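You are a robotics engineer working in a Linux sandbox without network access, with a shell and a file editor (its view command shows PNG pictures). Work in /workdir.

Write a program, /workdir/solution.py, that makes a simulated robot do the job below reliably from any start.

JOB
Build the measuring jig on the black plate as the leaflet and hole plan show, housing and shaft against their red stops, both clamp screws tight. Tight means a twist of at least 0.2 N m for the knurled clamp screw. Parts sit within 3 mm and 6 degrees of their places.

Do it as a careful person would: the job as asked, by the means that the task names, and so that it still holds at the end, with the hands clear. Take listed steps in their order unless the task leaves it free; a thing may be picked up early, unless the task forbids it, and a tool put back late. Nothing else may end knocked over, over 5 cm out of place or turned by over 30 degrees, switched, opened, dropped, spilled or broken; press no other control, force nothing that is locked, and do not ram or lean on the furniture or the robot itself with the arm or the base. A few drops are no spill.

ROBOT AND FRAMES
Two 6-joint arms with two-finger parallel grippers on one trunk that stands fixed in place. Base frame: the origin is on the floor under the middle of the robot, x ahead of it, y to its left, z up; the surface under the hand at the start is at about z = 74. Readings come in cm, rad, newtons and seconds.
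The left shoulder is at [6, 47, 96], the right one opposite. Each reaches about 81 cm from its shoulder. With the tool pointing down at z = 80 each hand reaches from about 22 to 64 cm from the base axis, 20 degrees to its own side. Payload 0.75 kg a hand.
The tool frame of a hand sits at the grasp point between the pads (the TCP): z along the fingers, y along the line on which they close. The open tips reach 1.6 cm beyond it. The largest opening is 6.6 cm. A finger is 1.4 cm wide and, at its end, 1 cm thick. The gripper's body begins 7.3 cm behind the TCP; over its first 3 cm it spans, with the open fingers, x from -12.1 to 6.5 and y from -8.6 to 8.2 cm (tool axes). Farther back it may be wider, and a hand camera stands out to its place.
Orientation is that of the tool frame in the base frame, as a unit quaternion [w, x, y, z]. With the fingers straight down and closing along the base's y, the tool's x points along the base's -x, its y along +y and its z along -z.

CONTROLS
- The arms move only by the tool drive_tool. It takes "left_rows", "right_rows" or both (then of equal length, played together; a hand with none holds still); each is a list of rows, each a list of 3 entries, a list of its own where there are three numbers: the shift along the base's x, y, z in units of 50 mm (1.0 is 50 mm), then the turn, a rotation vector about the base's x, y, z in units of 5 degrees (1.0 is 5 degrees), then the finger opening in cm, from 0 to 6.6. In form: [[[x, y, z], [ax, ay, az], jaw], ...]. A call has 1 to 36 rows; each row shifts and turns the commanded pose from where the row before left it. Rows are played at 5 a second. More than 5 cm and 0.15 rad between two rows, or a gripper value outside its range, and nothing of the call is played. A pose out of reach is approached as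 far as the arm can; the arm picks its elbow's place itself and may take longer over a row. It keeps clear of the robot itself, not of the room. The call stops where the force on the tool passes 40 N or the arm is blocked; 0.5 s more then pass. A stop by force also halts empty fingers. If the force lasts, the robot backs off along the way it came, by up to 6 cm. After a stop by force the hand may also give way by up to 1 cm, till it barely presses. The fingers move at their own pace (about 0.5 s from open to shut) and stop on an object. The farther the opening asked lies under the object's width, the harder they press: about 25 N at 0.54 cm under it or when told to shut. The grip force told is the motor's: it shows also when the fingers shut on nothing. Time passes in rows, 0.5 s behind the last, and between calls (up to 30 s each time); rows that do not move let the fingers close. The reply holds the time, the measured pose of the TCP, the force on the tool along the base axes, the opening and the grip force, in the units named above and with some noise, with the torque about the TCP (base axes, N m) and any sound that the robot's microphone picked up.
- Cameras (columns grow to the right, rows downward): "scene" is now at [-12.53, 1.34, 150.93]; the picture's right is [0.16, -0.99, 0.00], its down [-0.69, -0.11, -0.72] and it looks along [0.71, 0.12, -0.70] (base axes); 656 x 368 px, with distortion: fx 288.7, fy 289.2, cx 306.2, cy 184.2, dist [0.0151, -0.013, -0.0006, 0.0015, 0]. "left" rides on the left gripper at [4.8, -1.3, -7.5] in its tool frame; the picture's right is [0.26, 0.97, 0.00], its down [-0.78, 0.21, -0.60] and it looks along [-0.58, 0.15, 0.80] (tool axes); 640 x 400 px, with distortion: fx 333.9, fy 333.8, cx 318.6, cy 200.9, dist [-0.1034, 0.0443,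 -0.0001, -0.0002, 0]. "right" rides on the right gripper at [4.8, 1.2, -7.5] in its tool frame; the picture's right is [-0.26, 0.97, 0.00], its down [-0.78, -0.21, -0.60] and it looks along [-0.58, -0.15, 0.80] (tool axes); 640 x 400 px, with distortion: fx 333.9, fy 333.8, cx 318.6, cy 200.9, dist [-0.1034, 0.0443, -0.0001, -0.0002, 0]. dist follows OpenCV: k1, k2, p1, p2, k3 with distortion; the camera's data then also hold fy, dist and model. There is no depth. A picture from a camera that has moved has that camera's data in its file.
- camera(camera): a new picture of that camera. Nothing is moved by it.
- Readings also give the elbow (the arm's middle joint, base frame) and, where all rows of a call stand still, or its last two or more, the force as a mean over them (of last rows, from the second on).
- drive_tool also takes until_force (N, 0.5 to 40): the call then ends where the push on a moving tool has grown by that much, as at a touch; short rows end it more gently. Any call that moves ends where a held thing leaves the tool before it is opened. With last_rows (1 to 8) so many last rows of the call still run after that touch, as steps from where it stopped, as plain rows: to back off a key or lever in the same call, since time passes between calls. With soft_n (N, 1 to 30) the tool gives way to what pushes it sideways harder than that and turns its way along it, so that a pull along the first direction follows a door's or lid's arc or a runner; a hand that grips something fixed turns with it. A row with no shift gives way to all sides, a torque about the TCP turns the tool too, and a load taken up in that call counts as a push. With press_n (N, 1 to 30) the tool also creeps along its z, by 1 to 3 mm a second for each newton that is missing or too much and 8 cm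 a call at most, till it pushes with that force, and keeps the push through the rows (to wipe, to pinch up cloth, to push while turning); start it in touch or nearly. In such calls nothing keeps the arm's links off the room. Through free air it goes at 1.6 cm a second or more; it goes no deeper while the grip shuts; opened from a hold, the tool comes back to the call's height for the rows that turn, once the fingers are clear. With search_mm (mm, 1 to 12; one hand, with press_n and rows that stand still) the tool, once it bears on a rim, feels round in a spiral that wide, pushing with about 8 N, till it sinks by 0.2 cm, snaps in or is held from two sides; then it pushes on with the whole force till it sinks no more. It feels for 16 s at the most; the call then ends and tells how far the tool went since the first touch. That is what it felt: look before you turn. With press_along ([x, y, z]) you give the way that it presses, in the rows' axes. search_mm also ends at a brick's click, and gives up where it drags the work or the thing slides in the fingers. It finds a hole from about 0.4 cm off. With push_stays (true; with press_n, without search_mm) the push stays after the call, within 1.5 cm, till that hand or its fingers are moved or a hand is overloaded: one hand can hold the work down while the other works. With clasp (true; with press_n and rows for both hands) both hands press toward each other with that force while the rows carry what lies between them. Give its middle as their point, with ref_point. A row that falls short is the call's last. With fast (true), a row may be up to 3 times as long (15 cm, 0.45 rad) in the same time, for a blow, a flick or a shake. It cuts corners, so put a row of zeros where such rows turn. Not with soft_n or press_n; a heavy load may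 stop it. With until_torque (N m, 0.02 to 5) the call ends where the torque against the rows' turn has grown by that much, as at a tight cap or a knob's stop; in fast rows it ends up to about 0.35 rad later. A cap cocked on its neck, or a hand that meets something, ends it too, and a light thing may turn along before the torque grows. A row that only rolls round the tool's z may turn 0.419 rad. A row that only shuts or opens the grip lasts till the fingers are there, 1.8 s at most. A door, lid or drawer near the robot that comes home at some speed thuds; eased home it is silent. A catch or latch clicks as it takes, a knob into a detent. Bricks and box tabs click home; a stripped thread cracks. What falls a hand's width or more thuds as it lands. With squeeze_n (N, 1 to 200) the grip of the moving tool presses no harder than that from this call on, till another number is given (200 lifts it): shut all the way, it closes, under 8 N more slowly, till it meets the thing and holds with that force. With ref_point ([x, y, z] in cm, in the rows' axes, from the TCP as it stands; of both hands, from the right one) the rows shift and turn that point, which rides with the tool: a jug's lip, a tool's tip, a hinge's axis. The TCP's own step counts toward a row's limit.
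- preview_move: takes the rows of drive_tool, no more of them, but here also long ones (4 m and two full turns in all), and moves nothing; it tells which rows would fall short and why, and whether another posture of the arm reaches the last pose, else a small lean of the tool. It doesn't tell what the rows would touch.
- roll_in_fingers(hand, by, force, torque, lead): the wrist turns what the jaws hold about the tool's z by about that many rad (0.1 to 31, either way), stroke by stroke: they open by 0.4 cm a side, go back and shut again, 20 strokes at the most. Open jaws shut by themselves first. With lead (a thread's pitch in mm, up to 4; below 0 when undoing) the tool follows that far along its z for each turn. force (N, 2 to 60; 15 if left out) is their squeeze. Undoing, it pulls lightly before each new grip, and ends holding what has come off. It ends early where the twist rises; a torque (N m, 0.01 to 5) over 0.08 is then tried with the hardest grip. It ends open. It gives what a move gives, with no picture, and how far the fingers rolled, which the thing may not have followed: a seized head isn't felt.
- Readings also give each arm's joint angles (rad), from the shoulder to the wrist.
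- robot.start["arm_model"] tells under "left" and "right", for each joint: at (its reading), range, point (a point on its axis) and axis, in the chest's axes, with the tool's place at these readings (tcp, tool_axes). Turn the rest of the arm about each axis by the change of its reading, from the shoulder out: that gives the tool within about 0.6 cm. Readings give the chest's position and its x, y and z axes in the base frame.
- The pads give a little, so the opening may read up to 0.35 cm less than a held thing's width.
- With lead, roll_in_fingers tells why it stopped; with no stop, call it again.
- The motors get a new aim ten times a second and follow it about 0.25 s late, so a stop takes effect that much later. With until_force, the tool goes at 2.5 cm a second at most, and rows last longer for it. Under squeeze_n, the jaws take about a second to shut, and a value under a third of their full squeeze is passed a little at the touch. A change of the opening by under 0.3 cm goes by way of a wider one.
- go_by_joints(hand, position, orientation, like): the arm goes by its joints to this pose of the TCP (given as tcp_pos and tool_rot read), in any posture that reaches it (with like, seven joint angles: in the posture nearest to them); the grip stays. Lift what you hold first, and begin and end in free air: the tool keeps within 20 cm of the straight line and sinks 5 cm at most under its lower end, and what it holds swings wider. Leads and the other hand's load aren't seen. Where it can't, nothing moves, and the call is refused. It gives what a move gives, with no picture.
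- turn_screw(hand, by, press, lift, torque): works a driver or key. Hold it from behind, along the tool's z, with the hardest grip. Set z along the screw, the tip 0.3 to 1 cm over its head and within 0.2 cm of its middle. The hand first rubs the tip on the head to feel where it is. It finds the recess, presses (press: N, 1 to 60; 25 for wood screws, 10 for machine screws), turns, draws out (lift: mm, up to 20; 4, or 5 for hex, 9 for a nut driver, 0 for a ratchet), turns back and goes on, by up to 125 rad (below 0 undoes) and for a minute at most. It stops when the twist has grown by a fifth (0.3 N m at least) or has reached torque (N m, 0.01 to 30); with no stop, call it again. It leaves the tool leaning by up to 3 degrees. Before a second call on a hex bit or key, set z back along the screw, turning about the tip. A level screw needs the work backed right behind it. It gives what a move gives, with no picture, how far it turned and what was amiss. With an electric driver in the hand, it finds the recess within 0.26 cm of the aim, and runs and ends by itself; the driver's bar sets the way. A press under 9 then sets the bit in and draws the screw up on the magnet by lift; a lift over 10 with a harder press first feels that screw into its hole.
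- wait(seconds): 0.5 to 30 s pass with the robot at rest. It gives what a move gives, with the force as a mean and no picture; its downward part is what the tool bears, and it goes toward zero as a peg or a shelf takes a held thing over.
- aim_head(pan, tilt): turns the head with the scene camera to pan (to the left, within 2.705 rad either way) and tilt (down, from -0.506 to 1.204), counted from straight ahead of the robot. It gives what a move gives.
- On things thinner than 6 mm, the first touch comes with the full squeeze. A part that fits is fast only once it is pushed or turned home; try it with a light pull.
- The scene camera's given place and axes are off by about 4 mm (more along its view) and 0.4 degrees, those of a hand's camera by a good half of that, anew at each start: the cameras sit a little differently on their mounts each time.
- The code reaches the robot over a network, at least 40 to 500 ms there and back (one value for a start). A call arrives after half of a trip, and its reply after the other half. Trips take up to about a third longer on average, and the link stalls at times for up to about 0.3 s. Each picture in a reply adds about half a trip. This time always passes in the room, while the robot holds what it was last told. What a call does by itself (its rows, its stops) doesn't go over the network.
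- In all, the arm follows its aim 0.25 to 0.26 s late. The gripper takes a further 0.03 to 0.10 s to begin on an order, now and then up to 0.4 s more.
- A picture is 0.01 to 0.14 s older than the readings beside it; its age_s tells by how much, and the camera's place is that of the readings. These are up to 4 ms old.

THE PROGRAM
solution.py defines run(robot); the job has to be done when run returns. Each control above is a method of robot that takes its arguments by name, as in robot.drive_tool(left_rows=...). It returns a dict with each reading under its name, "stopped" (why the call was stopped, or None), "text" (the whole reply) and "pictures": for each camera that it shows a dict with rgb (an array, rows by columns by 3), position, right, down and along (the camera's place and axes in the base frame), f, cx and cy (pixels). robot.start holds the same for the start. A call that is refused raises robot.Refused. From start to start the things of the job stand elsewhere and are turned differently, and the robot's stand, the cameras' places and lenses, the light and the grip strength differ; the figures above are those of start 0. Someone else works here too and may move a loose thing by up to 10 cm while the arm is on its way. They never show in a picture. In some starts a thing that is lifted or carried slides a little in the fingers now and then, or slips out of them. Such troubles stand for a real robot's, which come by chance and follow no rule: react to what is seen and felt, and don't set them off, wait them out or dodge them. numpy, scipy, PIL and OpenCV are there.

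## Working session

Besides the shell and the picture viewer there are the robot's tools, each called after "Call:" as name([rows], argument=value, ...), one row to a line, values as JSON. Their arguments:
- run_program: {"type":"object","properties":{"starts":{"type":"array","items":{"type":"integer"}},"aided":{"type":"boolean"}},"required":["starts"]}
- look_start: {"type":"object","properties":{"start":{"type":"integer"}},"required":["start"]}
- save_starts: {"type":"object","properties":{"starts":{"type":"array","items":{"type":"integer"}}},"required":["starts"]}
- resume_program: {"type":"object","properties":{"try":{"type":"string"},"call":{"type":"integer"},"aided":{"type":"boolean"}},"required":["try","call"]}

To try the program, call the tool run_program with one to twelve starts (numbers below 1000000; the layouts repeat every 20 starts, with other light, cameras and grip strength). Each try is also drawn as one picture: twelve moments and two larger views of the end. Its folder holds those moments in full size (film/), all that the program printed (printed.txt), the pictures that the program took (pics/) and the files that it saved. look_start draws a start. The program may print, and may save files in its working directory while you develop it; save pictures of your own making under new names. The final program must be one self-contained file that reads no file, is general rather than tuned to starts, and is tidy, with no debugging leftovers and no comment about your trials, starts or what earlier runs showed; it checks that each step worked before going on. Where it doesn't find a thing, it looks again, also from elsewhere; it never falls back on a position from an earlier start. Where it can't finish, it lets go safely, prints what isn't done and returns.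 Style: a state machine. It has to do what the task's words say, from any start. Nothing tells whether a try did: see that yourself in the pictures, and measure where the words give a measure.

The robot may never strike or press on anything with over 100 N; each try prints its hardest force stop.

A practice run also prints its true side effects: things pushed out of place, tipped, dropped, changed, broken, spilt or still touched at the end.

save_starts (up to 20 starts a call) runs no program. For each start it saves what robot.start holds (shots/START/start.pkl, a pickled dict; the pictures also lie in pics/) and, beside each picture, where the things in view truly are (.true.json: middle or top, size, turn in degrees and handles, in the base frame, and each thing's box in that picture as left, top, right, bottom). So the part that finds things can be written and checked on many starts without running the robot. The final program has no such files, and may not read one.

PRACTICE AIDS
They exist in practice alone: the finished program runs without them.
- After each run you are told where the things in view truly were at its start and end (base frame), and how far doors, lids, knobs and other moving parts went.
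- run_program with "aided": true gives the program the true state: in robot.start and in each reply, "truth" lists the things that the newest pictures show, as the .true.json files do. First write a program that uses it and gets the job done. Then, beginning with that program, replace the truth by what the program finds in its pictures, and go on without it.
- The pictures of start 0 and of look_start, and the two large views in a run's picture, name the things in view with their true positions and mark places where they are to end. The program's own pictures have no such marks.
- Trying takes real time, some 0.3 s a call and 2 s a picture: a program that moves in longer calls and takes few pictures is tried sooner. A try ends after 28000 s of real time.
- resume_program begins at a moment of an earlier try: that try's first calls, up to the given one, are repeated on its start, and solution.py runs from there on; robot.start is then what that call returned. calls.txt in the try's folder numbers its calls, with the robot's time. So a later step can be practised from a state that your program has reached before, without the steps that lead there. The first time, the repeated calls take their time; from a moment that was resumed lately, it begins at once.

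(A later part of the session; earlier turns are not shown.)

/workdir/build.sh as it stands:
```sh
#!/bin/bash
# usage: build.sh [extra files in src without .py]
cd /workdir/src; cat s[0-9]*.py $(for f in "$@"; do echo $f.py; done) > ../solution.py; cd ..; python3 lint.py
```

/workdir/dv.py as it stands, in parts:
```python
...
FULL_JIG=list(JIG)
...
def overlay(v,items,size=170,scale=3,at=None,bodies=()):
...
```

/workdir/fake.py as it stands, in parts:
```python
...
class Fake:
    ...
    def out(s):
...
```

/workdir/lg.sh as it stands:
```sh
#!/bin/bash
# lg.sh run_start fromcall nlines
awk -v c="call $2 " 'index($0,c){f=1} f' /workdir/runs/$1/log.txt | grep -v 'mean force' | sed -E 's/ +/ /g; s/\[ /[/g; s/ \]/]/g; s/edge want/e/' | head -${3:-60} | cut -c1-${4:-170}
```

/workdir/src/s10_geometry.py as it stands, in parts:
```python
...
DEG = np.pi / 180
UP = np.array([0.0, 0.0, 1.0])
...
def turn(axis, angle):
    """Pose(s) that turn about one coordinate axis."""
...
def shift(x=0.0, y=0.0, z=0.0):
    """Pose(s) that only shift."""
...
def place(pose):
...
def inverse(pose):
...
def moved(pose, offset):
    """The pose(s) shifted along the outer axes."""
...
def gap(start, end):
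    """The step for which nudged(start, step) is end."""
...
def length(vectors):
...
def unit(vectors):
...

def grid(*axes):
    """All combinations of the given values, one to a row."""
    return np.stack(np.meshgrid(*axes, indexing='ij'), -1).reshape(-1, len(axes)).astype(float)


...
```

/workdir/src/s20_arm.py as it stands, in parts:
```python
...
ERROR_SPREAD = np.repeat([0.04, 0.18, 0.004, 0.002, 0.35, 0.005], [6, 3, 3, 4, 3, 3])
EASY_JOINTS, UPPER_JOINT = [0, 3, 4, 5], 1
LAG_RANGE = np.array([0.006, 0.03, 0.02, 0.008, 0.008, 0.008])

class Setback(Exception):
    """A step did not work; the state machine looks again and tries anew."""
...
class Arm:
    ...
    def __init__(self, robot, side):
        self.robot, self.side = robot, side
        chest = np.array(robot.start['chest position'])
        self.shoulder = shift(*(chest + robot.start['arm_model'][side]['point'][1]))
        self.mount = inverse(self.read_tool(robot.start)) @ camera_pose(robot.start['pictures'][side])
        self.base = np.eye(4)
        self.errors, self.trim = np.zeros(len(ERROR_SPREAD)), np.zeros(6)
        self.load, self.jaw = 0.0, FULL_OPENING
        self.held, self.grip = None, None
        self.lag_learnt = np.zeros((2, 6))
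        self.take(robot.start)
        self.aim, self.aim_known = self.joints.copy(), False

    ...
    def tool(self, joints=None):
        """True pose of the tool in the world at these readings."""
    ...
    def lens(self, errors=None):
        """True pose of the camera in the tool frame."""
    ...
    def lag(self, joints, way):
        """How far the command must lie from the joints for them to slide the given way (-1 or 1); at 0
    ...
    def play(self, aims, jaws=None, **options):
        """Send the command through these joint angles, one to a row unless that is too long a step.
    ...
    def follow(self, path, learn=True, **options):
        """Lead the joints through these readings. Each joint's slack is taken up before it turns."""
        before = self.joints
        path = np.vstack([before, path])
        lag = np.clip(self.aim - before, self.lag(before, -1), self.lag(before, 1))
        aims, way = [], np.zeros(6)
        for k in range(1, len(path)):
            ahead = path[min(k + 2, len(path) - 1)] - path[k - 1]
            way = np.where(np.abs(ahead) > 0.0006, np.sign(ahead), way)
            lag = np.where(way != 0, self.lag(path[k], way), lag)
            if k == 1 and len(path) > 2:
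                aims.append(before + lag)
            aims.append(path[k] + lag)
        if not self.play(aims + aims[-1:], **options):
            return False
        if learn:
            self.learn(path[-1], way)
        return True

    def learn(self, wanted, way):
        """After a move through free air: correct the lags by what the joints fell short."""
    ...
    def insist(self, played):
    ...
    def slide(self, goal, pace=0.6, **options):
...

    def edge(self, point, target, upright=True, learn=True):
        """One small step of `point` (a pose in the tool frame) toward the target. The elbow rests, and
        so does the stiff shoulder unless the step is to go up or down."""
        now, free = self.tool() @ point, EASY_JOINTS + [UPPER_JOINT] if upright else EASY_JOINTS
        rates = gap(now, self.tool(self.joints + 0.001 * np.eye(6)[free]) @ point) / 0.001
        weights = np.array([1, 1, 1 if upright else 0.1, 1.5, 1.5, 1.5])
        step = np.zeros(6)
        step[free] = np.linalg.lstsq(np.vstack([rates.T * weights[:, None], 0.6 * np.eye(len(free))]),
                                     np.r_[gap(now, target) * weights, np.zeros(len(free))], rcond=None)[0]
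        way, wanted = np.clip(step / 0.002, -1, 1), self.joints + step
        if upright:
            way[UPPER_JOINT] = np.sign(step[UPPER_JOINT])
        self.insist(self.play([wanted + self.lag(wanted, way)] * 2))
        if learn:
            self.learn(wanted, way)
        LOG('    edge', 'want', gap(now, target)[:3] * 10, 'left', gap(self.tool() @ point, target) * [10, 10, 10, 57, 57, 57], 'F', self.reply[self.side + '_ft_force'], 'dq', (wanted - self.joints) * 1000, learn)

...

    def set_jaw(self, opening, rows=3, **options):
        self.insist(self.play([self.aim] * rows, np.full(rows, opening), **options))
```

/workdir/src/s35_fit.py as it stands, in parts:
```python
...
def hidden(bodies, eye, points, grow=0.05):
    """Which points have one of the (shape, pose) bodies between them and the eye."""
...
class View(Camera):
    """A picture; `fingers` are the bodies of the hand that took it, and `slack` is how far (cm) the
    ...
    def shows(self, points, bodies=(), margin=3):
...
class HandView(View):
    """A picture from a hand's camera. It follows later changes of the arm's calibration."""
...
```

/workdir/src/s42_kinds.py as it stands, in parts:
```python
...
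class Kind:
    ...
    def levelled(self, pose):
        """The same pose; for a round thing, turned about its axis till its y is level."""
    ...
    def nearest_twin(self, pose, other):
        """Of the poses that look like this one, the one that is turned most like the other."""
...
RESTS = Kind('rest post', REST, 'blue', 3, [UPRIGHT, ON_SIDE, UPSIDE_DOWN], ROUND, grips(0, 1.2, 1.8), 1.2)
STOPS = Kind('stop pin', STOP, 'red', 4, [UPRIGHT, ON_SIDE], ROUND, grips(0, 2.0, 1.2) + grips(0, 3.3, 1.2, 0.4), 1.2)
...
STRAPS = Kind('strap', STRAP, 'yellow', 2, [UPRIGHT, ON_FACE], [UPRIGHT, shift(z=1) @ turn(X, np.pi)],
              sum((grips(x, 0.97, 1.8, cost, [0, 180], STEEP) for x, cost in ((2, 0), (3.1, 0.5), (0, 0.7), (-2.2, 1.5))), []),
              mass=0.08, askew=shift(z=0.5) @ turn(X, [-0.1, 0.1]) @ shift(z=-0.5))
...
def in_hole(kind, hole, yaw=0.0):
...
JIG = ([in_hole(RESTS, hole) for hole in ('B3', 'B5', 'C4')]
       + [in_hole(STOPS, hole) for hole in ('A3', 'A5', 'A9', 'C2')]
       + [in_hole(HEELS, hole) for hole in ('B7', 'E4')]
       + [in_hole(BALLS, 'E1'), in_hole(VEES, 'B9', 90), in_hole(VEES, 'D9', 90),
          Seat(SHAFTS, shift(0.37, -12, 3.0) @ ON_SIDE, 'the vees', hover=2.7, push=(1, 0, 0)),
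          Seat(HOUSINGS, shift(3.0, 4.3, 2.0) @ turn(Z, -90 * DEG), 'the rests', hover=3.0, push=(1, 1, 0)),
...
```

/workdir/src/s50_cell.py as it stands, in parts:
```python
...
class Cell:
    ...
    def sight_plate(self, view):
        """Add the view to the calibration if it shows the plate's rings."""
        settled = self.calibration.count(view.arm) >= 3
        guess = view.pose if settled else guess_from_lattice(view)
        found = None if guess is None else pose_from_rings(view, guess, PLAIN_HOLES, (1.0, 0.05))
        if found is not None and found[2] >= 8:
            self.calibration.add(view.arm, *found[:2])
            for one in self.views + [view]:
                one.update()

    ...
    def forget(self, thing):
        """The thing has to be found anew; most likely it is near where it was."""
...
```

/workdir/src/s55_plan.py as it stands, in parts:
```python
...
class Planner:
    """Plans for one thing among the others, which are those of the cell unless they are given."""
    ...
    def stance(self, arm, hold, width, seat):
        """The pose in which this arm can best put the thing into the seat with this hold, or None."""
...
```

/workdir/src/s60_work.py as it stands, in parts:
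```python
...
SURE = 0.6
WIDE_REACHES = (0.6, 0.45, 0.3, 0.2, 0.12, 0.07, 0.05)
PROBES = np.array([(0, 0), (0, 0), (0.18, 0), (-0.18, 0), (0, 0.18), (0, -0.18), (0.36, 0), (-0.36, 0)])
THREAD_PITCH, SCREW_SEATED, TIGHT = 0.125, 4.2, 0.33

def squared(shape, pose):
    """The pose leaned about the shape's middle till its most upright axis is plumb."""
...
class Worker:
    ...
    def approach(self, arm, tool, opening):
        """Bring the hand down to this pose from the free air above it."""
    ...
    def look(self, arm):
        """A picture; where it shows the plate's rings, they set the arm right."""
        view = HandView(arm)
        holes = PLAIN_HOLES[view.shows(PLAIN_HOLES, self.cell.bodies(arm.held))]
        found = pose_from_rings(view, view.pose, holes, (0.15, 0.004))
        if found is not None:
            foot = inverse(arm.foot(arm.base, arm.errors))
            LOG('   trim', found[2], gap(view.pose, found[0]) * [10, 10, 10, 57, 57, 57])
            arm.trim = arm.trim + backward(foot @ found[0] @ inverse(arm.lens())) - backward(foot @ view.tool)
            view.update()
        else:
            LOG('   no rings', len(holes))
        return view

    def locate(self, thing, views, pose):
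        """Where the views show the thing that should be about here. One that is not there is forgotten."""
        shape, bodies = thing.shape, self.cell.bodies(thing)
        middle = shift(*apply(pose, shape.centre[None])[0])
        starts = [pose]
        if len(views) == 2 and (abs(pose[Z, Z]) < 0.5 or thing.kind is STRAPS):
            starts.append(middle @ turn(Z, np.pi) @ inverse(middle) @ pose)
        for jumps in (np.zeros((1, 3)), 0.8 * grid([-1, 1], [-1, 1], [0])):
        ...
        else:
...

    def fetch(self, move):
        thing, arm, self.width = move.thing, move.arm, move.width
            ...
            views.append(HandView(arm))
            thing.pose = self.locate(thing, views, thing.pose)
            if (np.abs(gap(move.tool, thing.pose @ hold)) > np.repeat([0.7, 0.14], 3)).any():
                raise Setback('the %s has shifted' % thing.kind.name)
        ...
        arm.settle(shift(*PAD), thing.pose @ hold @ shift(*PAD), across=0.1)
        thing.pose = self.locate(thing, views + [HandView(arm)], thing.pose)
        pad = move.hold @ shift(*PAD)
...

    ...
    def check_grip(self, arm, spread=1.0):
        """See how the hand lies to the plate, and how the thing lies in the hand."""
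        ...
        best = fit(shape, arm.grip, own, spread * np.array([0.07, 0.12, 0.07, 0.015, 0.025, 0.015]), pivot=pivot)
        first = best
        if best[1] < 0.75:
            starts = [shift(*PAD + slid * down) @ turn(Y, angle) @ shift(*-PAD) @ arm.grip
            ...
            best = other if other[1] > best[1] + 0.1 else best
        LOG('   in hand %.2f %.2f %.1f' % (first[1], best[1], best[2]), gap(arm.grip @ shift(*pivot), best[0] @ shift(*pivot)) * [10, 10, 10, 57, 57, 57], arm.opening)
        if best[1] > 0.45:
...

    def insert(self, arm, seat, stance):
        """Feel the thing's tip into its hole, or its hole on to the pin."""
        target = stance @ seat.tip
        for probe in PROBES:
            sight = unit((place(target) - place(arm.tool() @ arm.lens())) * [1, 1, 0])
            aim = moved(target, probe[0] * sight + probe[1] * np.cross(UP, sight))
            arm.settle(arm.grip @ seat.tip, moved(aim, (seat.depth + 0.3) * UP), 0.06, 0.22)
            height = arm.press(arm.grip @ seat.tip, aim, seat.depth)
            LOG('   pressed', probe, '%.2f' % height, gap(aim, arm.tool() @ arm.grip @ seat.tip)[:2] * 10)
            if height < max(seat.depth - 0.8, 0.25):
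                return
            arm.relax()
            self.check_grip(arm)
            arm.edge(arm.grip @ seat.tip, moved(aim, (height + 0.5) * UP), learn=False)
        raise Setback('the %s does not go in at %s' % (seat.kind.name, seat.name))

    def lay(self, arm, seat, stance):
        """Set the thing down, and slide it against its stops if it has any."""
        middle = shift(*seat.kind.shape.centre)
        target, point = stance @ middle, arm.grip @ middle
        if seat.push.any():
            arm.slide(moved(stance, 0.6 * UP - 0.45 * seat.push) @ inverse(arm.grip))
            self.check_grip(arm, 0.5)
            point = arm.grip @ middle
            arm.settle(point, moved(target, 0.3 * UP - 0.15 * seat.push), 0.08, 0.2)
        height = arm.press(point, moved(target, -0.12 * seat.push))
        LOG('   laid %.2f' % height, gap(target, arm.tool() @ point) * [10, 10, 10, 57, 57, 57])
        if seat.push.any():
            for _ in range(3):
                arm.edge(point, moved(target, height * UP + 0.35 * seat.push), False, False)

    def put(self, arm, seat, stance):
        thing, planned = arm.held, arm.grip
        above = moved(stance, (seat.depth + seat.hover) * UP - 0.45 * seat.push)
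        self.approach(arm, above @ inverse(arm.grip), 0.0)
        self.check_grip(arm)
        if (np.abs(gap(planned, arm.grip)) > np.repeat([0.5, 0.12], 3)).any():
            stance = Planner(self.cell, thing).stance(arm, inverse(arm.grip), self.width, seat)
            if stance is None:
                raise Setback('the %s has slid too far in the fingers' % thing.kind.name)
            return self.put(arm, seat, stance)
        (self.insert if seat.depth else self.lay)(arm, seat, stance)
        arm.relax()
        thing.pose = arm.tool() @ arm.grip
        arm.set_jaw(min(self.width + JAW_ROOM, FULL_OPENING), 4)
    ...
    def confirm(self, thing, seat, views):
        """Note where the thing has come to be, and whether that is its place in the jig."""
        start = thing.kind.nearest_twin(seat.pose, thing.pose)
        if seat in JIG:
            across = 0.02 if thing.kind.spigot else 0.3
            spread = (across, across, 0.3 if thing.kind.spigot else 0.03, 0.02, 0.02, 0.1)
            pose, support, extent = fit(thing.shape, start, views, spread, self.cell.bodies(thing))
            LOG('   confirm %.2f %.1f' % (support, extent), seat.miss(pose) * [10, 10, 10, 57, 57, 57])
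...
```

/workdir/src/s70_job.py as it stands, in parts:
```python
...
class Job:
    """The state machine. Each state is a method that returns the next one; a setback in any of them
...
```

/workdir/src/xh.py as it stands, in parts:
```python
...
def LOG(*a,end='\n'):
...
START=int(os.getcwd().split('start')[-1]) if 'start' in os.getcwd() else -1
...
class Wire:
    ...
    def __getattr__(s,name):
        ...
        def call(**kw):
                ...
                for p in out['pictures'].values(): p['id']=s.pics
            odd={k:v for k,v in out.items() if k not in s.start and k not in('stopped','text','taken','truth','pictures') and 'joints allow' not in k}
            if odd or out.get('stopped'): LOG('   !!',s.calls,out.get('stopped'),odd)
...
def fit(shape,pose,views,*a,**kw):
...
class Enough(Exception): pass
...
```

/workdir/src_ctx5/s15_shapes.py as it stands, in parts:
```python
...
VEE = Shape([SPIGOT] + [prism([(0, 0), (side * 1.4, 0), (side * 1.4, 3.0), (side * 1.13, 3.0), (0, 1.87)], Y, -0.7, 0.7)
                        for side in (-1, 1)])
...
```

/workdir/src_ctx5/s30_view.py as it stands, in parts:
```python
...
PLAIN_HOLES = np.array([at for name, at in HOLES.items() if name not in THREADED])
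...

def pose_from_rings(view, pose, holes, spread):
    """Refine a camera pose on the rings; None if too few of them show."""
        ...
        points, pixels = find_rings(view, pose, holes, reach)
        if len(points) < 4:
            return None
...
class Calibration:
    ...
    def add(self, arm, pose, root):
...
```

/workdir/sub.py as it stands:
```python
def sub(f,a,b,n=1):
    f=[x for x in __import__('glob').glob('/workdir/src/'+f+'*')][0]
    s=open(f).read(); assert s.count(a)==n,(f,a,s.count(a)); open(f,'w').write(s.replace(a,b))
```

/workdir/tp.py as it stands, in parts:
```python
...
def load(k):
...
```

```bash
cd /workdir && cat > fx.py <<'E'
# replay recorded fits: from fx import *; F=fits('014_start20'); show(F[k])
from fake import *
import dv,os,cv2
G=dv.__dict__; _f=G['fit']; _v=View.__init__; exec(open('/workdir/src/xh.py').read(),G); G['fit']=_f; View.__init__=_v; G['LOG']=print
def picture(run,pid):
    names=sorted([n for n in os.listdir('/workdir/runs/%s/pics'%run) if n.endswith('png') and not n.startswith('000_')],key=lambda n:int(n.split('_')[0])); n='/workdir/runs/%s/pics/'%run+names[pid-1]
    p=json.load(open(n[:-3]+'json')); p['rgb']=cv2.imread(n)[...,::-1].copy(); return p
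def fits(run):
    f=open('/workdir/runs/%s/fits.pkl'%run,'rb'); out=[]
    try:
        while 1: out.append((run,)+G['loads'](pickle.load(f)))
    except EOFError: return out
def views(rec): return [View(picture(rec[0],pid),pose,fg,sl) for pid,pose,fg,sl in rec[4]]
def sname(s): return [k for k,v in G.items() if v is s][0]
def show(rec,pose=None,size=200,scale=2,k=-1): return overlay(views(rec)[k],[(rec[2],rec[7][0] if pose is None else pose)],size,scale,bodies=rec[5][1] if len(rec[5])>1 else ())
def state(run,n): return G['loads'](open('/workdir/runs/%s/st/%d.pkl'%(run,n),'rb').read(),Fake(pickle.load(open('/workdir/runs/%s/st/start'%run,'rb'))))[0]
def save(ims,cols=3,name='/workdir/v.png'):
    h=max(i.shape[0] for i in ims); w=max(i.shape[1] for i in ims); S=np.zeros((h*-(-len(ims)//cols),w*cols,3),np.uint8)
    for k,i in enumerate(ims): S[k//cols*h:k//cols*h+i.shape[0],k%cols*w:k%cols*w+i.shape[1]]=i
    cv2.imwrite(name,S[...,::-1])
E
export OPENBLAS_NUM_THREADS=1; python3 - <<'E'
from fx import *
F=fits('014_start20'); ims=[]
for r in F:
    if 497<r[1]<503 or 85<r[1]<92 or 482<r[1]<497: print(r[1],sname(r[2]),[v[0] for v in r[4]],r[7][1:])
a=[r for r in F if r[4][0][0]==26][0]; b=[r for r in F if r[4][0][0]==66][0]; c=[r for r in F if r[4][-1][0]==65][-1]
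save([picture('014_start20',26)['rgb'][::-1,::-1],picture('014_start20',66)['rgb'][::-1,::-1],show(c,size=200,scale=2),show(b,size=200,scale=2)],2)
E
```

```text
89 STOP [26] (np.float64(0.9602807543396614), np.float64(6.41419181983996))
487 VEE [63] (np.float64(0.8376041579480131), np.float64(13.565474405193378))
487 VEE [63] (np.float64(0.8492559514399622), np.float64(13.529308876473433))
489 VEE [63, 64] (np.float64(0.8704476964030269), np.float64(27.37999927838814))
489 VEE [63, 64] (np.float64(0.8695872469683608), np.float64(27.489097371870418))
494 VEE [63, 64, 65] (np.float64(0.8685194673334454), np.float64(42.46525071931623))
501 VEE [66] (np.float64(0.7957357797241968), np.float64(9.760679118289566))
```

View /workdir/v.png

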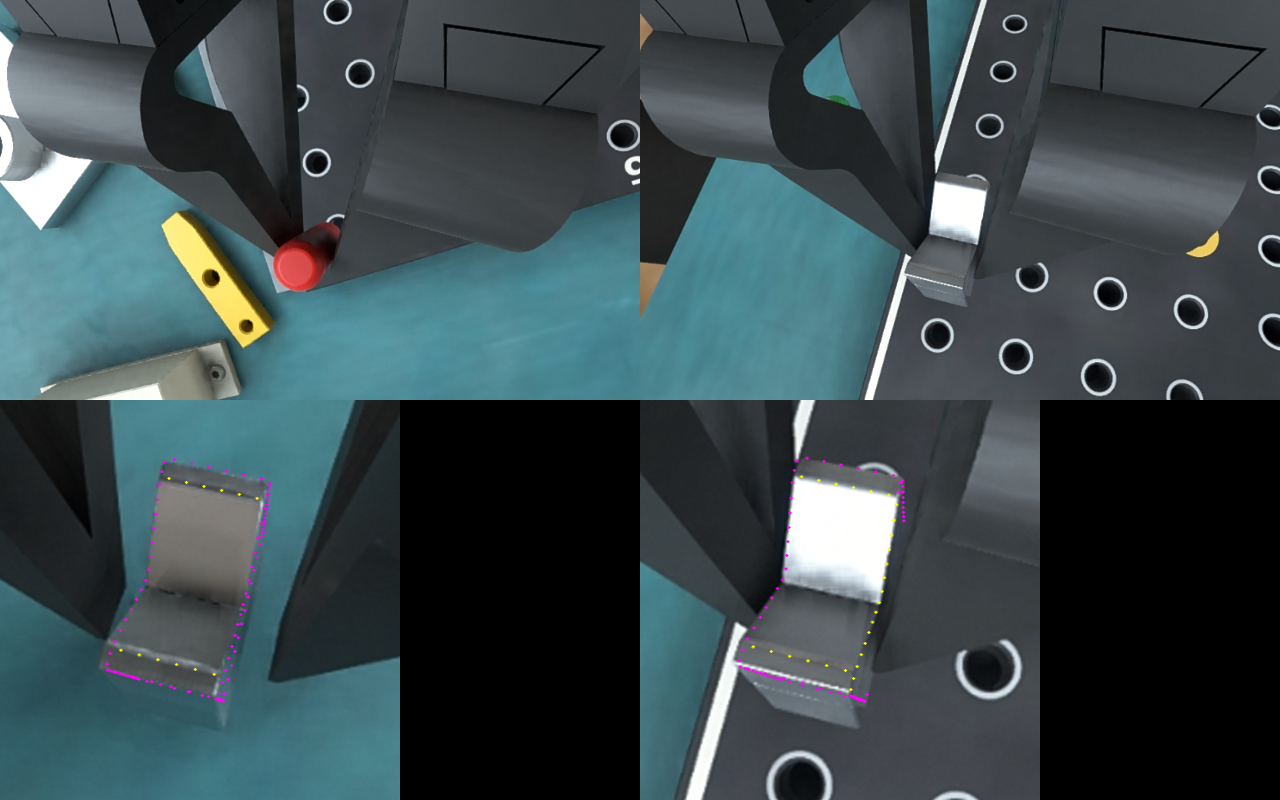

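```bash
cd /workdir && export OPENBLAS_NUM_THREADS=1; ./lg.sh 014_start20 482 8; python3 - <<'E'
from fx import *
F=[r for r in fits('014_start8') if r[2] is VEE]; ims=[]; seen=set()
for r in F[::-1]:
    p=r[4][-1][0]
    if p not in seen: seen.add(p); ims.append(show(r,size=130,scale=2.4)); print(r[1],p,'%.2f'%r[7][1],end='; ')
save(ims[::-1][:16],4)
E
```

```text
[choose] call 482 pic 62 sim 747 real 1163 cpu 68 
[fetch] call 482 pic 62 sim 747 real 1170 cpu 74 vee block [8.94 45.48 0.12] > E7 left cost 6.0 lean 11d w1.4
 locate ['0.84 14'] plumb 0.85 [0.21 -0.11 -0.26 -0.88 0.71 0.38] [8.97 45.48 -0.81]
 locate ['0.87 27'] plumb 0.87 [-0.03 -0.01 -0.24 0.01 -0.01 -0.1] [8.97 45.48 -0.83]
 e [-1.9 -1.09 -5.19] left [-2. -0.8 -1.87 -0.31 0.5 -0.29] F [1.5, 0.7, 1.5] dq [-0.11 5.08 -1.99 -4.4 8.16 7.44] True
 e [-2. -0.8 -1.87] left [0.59 1.2 0.42 0.08 -0.13 -0.24] F [-2.4, 0.1, 1.9] dq [0.95 0.5 -2.42 3.72 1.04 2.36] True
 e [0.59 1.2 0.42] left [-0.55 -0.33 0.57 -0.29 0.11 0.04] F [7.1, 0.6, -1.1] dq [1.22 -0.69 0.6 -4.92 1.78 2.88] True
 locate ['0.87 42'] [4.61 -2.09 -1.67 -3.8 -8.66 -0.24] [9.43 45.27 -1.]
337 52 0.85; 313 51 0.89; 304 50 0.89; 291 49 0.88; 284 48 0.88; 279 47 0.86; 277 46 0.77; 271 45 0.93; 246 44 0.90; 237 43 0.83; 232 42 0.85; 230 41 0.83; 224 40 0.84; 210 39 0.82; 203 38 0.87; 199 37 0.89; 197 36 0.88; 
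```

View /workdir/v.png

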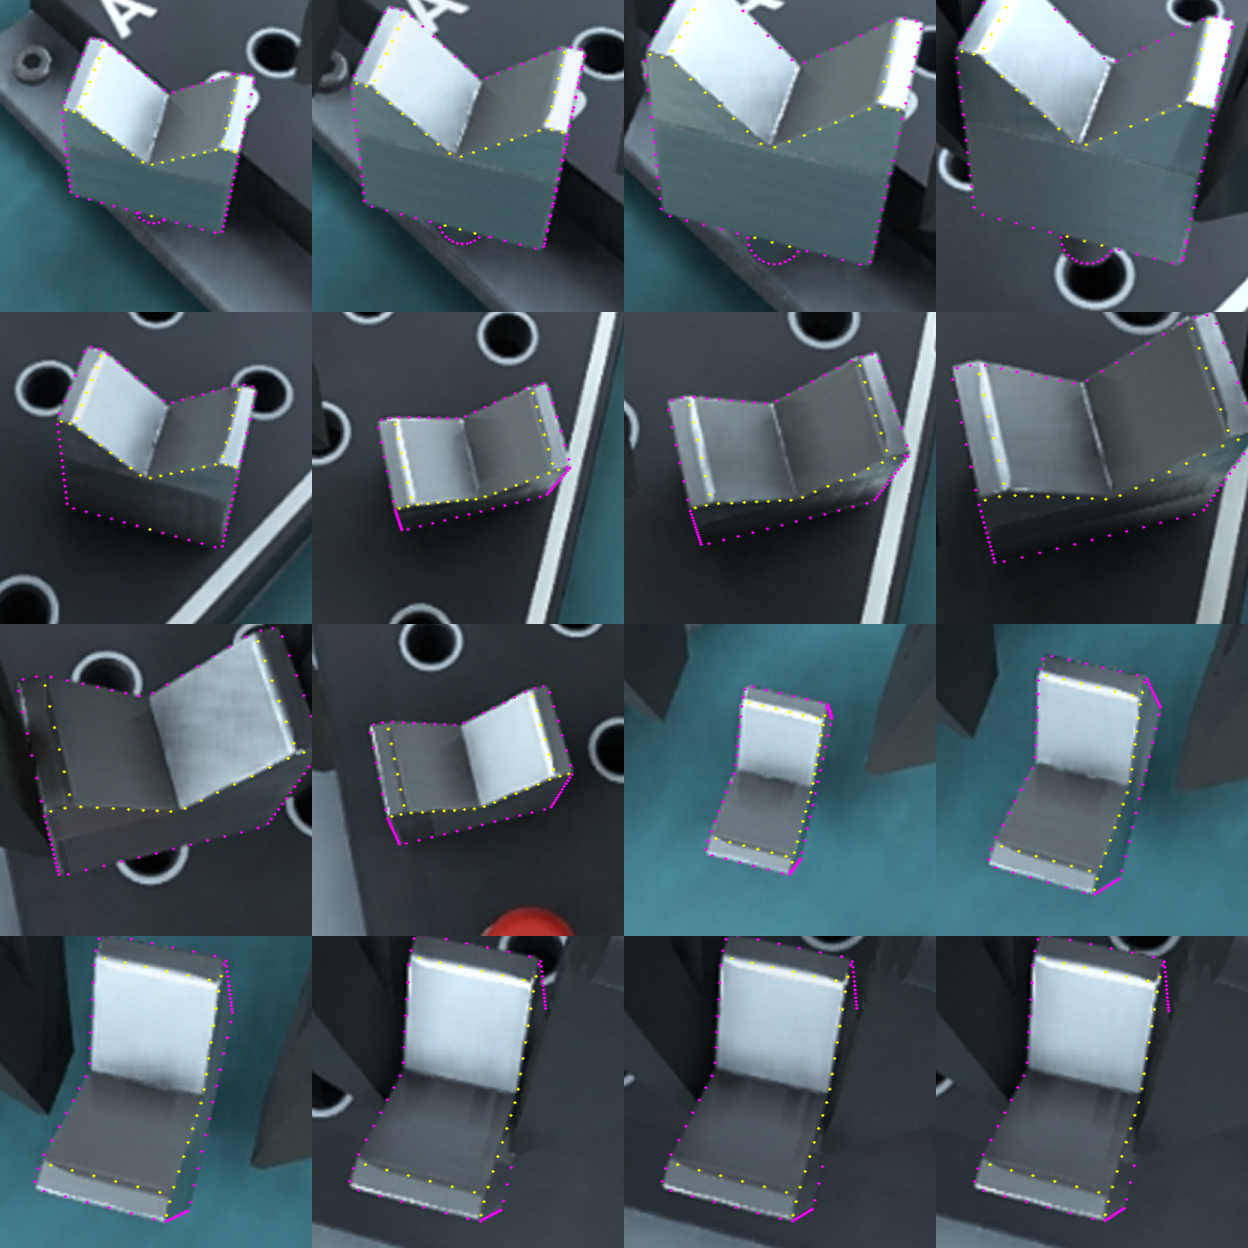

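```bash
cd /workdir
python3 - <<'E'
from sub import sub
s=open('src/s20_arm.py').read()
i=s.index("    def edge(self"); j=s.index("    def set_jaw")
s=s[:i]+'''    def edge(self, point, target, upright=True, learn=True, wag=0.0):
        """One small step of `point` (a pose in the tool frame) toward the target. The elbow rests, and
        so does the stiff shoulder unless the step is to go up or down. The waist may wag on the way."""
        now, free = self.tool() @ point, EASY_JOINTS + [UPPER_JOINT] if upright else EASY_JOINTS
        rates = gap(now, self.tool(self.joints + 0.001 * np.eye(6)[free]) @ point) / 0.001
        weights = np.array([1, 1, 1 if upright else 0.1, 1.5, 1.5, 1.5])
        step = np.zeros(6)
        step[free] = np.linalg.lstsq(np.vstack([rates.T * weights[:, None], 0.6 * np.eye(len(free))]),
                                     np.r_[gap(now, target) * weights, np.zeros(len(free))], rcond=None)[0]
        way, wanted = np.clip(step / 0.002, -1, 1), self.joints + step
        if upright:
            way[UPPER_JOINT] = np.sign(step[UPPER_JOINT])
        if wag:
            way[WAIST] = 1
        aim = wanted + self.lag(wanted, way)
        aim[ELBOW] = self.aim[ELBOW] if self.elbow_rests else aim[ELBOW]
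        self.insist(self.play(aim + np.outer([0, wag, 0, -wag, -wag, 0] if wag else [0, 0], np.eye(6)[WAIST])))
        self.elbow_rests = True
        if learn:
            self.learn(wanted, way)
        LOG('    edge', 'want', gap(now, target)[:3] * 10, 'left', gap(self.tool() @ point, target) * [10, 10, 10, 57, 57, 57], 'F', self.reply[self.side + '_ft_force'], 'dq', (wanted - self.joints) * 1000, learn, wag)

    def settle(self, point, target, across=0.1, height=0.12, tries=6):
        """Correct until `point` is at the target."""
        for _ in range(tries):
            miss = gap(self.tool() @ point, target)
            if length(miss[:2]) > 0.8 or length(miss[3:]) > 2.5 * DEG:
                self.slide(target @ inverse(point))
            elif abs(miss[Z]) > height or length(miss[:2]) > across:
                self.edge(point, target, abs(miss[Z]) > height)
            else:
                break

    def press(self, point, target, wag=0.0):
        """Lower `point` straight toward the target till it sinks no more; returns how far above it that is."""
        height, stalls = gap(target, self.tool() @ point)[Z], 0
        while stalls < 3 and height > -0.6:
            lead = np.clip(0.6 * height, 0.3 + 0.1 * stalls, 0.7)
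            self.edge(point, moved(target, (height - lead) * UP), learn=False, wag=wag * (stalls > 0 and height > 0.2))
            before, height = height, gap(target, self.tool() @ point)[Z]
            stalls = stalls + 1 + (height < 0.15) if before - height < 0.07 else 0
        return height

    def seek(self, point, mouth, short):
        """Draw `point` lightly over the surface, outward from `short` of the mouth of a hole and wagging.
        Returns whether it has dropped in, and the height at which it was last held up."""
        outward, level = unit((place(mouth) - place(self.base @ self.shoulder)) * [1, 1, 0]), None
        along, stalls = -short, 0
        self.settle(point, moved(mouth, along * outward + 0.3 * UP), 0.12, 0.22, 4)
        miss = gap(mouth, self.tool() @ point)
        for _ in range(14):
            height = miss[Z]
            self.edge(point, moved(mouth, along * outward + (height - 0.3 - 0.04 * min(stalls, 3)) * UP), learn=False, wag=WAG * (height < 0.22))
            miss = gap(mouth, self.tool() @ point)
            LOG('      along %.2f at %.2f %.2f h %.2f' % (along, miss[:3] @ outward, np.cross(outward, miss[:3])[Z], miss[Z]))
            if miss[Z] < -0.45:
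                return True, level
            if height - miss[Z] < 0.07:
                stalls, level = stalls + 1, miss[Z]
                along += 0.09 * (miss[Z] < 0.3)
                if stalls > 1 and max(along, miss[:3] @ outward) > 0.3:
                    break
        return False, level

    def relax(self):
        """Stop pushing on what the hand touches."""
        self.insist(self.play([self.joints + self.lag(self.joints, 0)] * 2))

'''+s[j:]
open('src/s20_arm.py','w').write(s)
sub('s20',"EASY_JOINTS, UPPER_JOINT = [0, 3, 4, 5], 1\n","WAIST, UPPER_JOINT, ELBOW, EASY_JOINTS = 0, 1, 2, [0, 3, 4, 5]\nWAG = 0.008\n")
sub('s20',"self.aim, self.aim_known = self.joints.copy(), False","self.aim, self.aim_known, self.elbow_rests = self.joints.copy(), False, False")
sub('s20',"""        before = self.joints
        path = np.vstack([before, path])""","""        before, self.elbow_rests = self.joints, False
        path = np.vstack([before, path])""")
sub('s30',"def pose_from_rings(view, pose, holes, spread):","def pose_from_rings(view, pose, holes, spread, fewest):")
sub('s30',"if len(points) < 4:","if len(points) < fewest:")
sub('s50',"PLAIN_HOLES, (1.0, 0.05))\n        if found is not None and found[2] >= 8:","PLAIN_HOLES, (1.0, 0.05), 8)\n        if found is not None:")
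sub('s60',"""        holes = PLAIN_HOLES[view.shows(PLAIN_HOLES, self.cell.bodies(arm.held))]
        found = pose_from_rings(view, view.pose, holes, (0.15, 0.004))
""","""        holes = PLAIN_HOLES[~hidden(self.cell.bodies(arm.held), place(view.pose), PLAIN_HOLES)]
        found = pose_from_rings(view, view.pose, holes, (0.12, 0.003), 2)
""")
s=open('src/s60_work.py').read()
i=s.index("    def locate(self"); j=s.index("    def fetch")
s=s[:i]+'''    def locate(self, thing, views, reaches=WIDE_REACHES):
        """Set the thing's pose to what the views show, plumb unless it clearly leans. A thing that is
        not there is forgotten."""
        kind, shape, pose, bodies = thing.kind, thing.shape, thing.pose, self.cell.bodies(thing)

        def attempt(start, lean):
            found, support, extent = fit(shape, start, views, (0.5, 0.5, 0.12, lean, lean, 0.15), bodies, reaches)
            return support * extent / (extent + 0.7) + 0.04 * (lean < 0.01), kind.levelled(found)

        starts = [kind.levelled(pose)]
        if len(views) == 2 and (abs(pose[Z, Z]) < 0.5 or kind is STRAPS):
            starts.append(shift(*thing.middle()) @ turn(Z, np.pi) @ shift(*-thing.middle()) @ starts[0])
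        for jumps in (np.zeros((1, 3)), 0.8 * grid([-1, 1], [-1, 1], [0])):
            fits = [attempt(moved(start, jump), 0.05) for start in starts for jump in jumps]
            fits += [attempt(squared(shape, start), 0.003) for start in (starts[0], max(fits, key=first)[1])
                     if np.abs(start[Z, :3]).max() > np.cos(0.2)]
            merit, found = max(fits, key=first)
            LOG('   locate', ['%.2f' % one[0] for one in fits], gap(pose, kind.nearest_twin(found, pose)) * [10, 10, 10, 57, 57, 57], place(found))
            if merit > SURE:
                thing.pose = kind.nearest_twin(found, pose)
                return
        self.cell.forget(thing)
        raise Setback('the %s is not where it was' % kind.name)

'''+s[j:]
i=s.index("    def insert(self"); j=s.index("    def put(self")
s=s[:i]+'''    def insert(self, arm, seat, stance):
        """Feel the thing's tip into its hole, or its hole on to the pin."""
        target = stance @ seat.tip
        mouth = moved(target, seat.depth * UP)
        for short in (0.12, 0.22, 0.12, 0.35, 0.22, 0.45):
            point = arm.grip @ seat.tip
            entered, level = arm.seek(point, mouth, short)
            if entered:
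                height = arm.press(point, target, WAG / 2)
                LOG('   pressed %.2f' % height, gap(target, arm.tool() @ point) * [10, 10, 10, 57, 57, 57])
                if height < 0.4:
                    return
            else:
                LOG('   missed', level)
            arm.edge(point, moved(mouth, 0.45 * UP), learn=False)
            if not entered and level is not None and abs(level) < 0.4:
                sight = unit(place(point) - place(arm.lens()))
                arm.grip = moved(arm.grip, 0.6 * level * sight / max(-arm.tool()[Z, :3] @ sight, 0.6))
            self.check_grip(arm, 0.6)
        raise Setback('the %s does not go in at %s' % (seat.kind.name, seat.name))

    def lay(self, arm, seat, stance):
        """Set the thing down, and slide it against its stops if it has any."""
        middle = shift(*seat.kind.shape.centre)
        target = stance @ middle
        if seat.push.any():
            arm.slide(moved(stance, 0.7 * UP - 0.45 * seat.push) @ inverse(arm.grip))
            self.check_grip(arm, 0.5)
        point = arm.grip @ middle
        height = arm.press(point, moved(target, -0.2 * seat.push))
        LOG('   laid %.2f' % height, gap(target, arm.tool() @ point) * [10, 10, 10, 57, 57, 57])
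        arm.relax()
        target, lead = moved(target, height * UP + 0.05 * seat.push), np.zeros(3)
        for _ in range(12):
            miss = gap(arm.tool() @ point, target)[:3] * seat.push
            if np.abs(miss).max() < 0.05:
                break
            arm.edge(point, moved(target, lead), False, False)
            lead = np.clip(0.5 * lead + 0.5 * gap(arm.tool() @ point, target)[:3] * seat.push, -0.15, 0.15)

'''+s[j:]
open('src/s60_work.py','w').write(s)
sub('s60',"""        (self.insert if seat.depth else self.lay)(arm, seat, stance)
        arm.relax()
""","""        if seat.depth:
            self.insert(arm, seat, stance)
            arm.relax()
        else:
            self.lay(arm, seat, stance)
""")
sub('s60',"            thing.pose = self.locate(thing, views, thing.pose)\n            if (np","            self.locate(thing, views)\n            if (np")
sub('s60',"thing.pose = self.locate(thing, views + [HandView(arm)], thing.pose)","self.locate(thing, views + [HandView(arm)], WIDE_REACHES[3:])")
sub('s60',"        thing.pose = self.locate(thing, views, thing.pose)\n","        self.locate(thing, views)\n")
sub('s60',"""        start = thing.kind.nearest_twin(seat.pose, thing.pose)
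        if seat in JIG:
            across = 0.02 if thing.kind.spigot else 0.3
            spread = (across, across, 0.3 if thing.kind.spigot else 0.03, 0.02, 0.02, 0.1)
""","""        start = thing.kind.nearest_twin(seat.pose, thing.pose)
        if seat in JIG:
            spread = (0.03, 0.03, 0.3, 0.02, 0.02, 0.1) if thing.kind.spigot else (0.3, 0.3, 0.03, 0.01, 0.01, 0.1)
            start = start if thing.kind.spigot else moved(start, (place(thing.pose) - place(start)) * [1, 1, 0])
""")
sub('s60',"PROBES = np.array([(0, 0), (0, 0), (0.18, 0), (-0.18, 0), (0, 0.18), (0, -0.18), (0.36, 0), (-0.36, 0)])\n","")
sub('s60',"        first = best\n","        initial = best\n")
sub('s60',"(first[1], best[1]","(initial[1], best[1]")
sub('s10',"def grid(*axes):","def first(items):\n    return items[0]\n\n\ndef grid(*axes):")
sub('xh',"and 'joints allow' not in k}","and 'joints allow' not in k and 'mean force' not in k}")
E
cat > src/x12.py <<'E'
LIMIT=1500; SUBSETS={0:[0,1,2,7,13,14,16],17:[0,1,2,8,13,15,17],16:[0,1,2,7,13,14,16]}
TRIALS={20:(STOPS,.008),40:(STOPS,.013),60:(STOPS,0.0001),8:(RESTS,.008),28:(RESTS,.013)}
if START in TRIALS:
    WAG=TRIALS[START][1]
    def _put(job):
        w,m=job.worker,job.move; arm=m.arm; names=['A9','B5','C9','A6','E7','A7','D2','B8']*9
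        for name in names:
            seat=in_hole(m.thing.kind,name); st=Planner(job.cell,m.thing).stance(arm,inverse(arm.grip),w.width,seat)
            if st is None: continue
            if time.time()-_T0>LIMIT: raise Enough()
            w.approach(arm,moved(st,2.4*UP)@inverse(arm.grip),0.0); w.check_grip(arm); n=job.robot.calls; t=job.robot.clock
            try: w.insert(arm,seat,st); ok=1
            except Setback: ok=0
            LOG('TRIAL',name,ok,job.robot.calls-n,'%.0f'%(job.robot.clock-t),'bend %.2f lean %.0f'%(arm.joints[2],np.arccos(-arm.tool()[2,2])/DEG))
            start=arm.tool()@arm.grip
            for _ in range(2): arm.edge(arm.grip,moved(start,(gap(start,arm.tool()@arm.grip)[Z]+1)*UP),learn=False)
        raise Enough()
    Job.put=_put; JIG[:]=[FULL_JIG[5 if TRIALS[START][0] is STOPS else 1]]
    _n=Planner.first_move
    def _fm(s,goal,direct=True):
        m=_n(s,goal,direct); return m
    if START in(8,28): JIG[:]=[in_hole(RESTS,'B8')]
E
export OPENBLAS_NUM_THREADS=1; ./build.sh xh x12; sed -i 's/^Arm.press=.*/Arm.press=lambda s,p,t,w=0:(s.edge(p,t),0.)[1]/' smoke.py; timeout 500 python3 -u smoke.py 0 '[0,13,14,16]'; grep -c . /tmp/sm/log.txt; grep -E 'SETB|pressed' /tmp/sm/log.txt | head -5
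```

```text
UNDEFINED _n in _fm
Setback: the clamp screw has shifted
Setback: a move would leave the reach of the arm
206 1567
153
   pressed 0.00 [-0.02  0.02  0.    0.23  0.27  0.  ]
   pressed 0.00 [ 0.    0.    0.   -0.26  0.26  0.09]
SETBACK the clamp screw has shifted
SETBACK a move would leave the reach of the arm
   pressed 0.00 [-0.71 -0.92 -0.24 -1.32  0.65  0.06]
```

```bash
cd /workdir && sed -i '/_n=Planner.first_move/,+2d' src/x12.py && ./build.sh xh x12; grep -B7 -A2 'SETBACK' /tmp/sm/log.txt | cut -c1-170
```

```text
   pressed 0.00 [ 0.    0.    0.   -0.26  0.26  0.09]
   no rings 34
   confirm 0.90 10.0 [-0.04  0.    0.    0.    0.    0.  ]
    
[choose] call 78 pic 16 sim 0 real 8 cpu 11 
[fetch] call 78 pic 16 sim 0 real 10 cpu 12 clamp screw [ 17.58 -31.87  -1.22] > B6 right cost 2.9 lean 47c w2.6
   locate ['0.84', '0.88', '0.88'] [-0.05 -0.16 -2.17  8.24 -2.85  0.  ] [ 17.11 -33.22  -1.22]
SETBACK the clamp screw has shifted
    
[recover] call 83 pic 17 sim 0 real 10 cpu 12 
[choose] call 83 pic 17 sim 0 real 10 cpu 12 
[fetch] call 83 pic 17 sim 0 real 11 cpu 14 clamp screw [ -2.64 -18.38  -1.12] > B6 right cost 7.0 lean 29c w2.6
   locate ['0.84', '0.88', '0.88'] [ 0.14  0.02 -1.98 -1.35  7.83  0.  ] [ -1.24 -18.14  -1.11]
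SETBACK a move would leave the reach of the arm
    
[recover] call 87 pic 18 sim 0 real 11 cpu 14 
```

```bash
cd /workdir && python3 -c "
from sub import sub
sub('s60','np.cos(0.2)]','np.cos(0.1)]')" && ./build.sh xh x12
```

```text
(no output)
```

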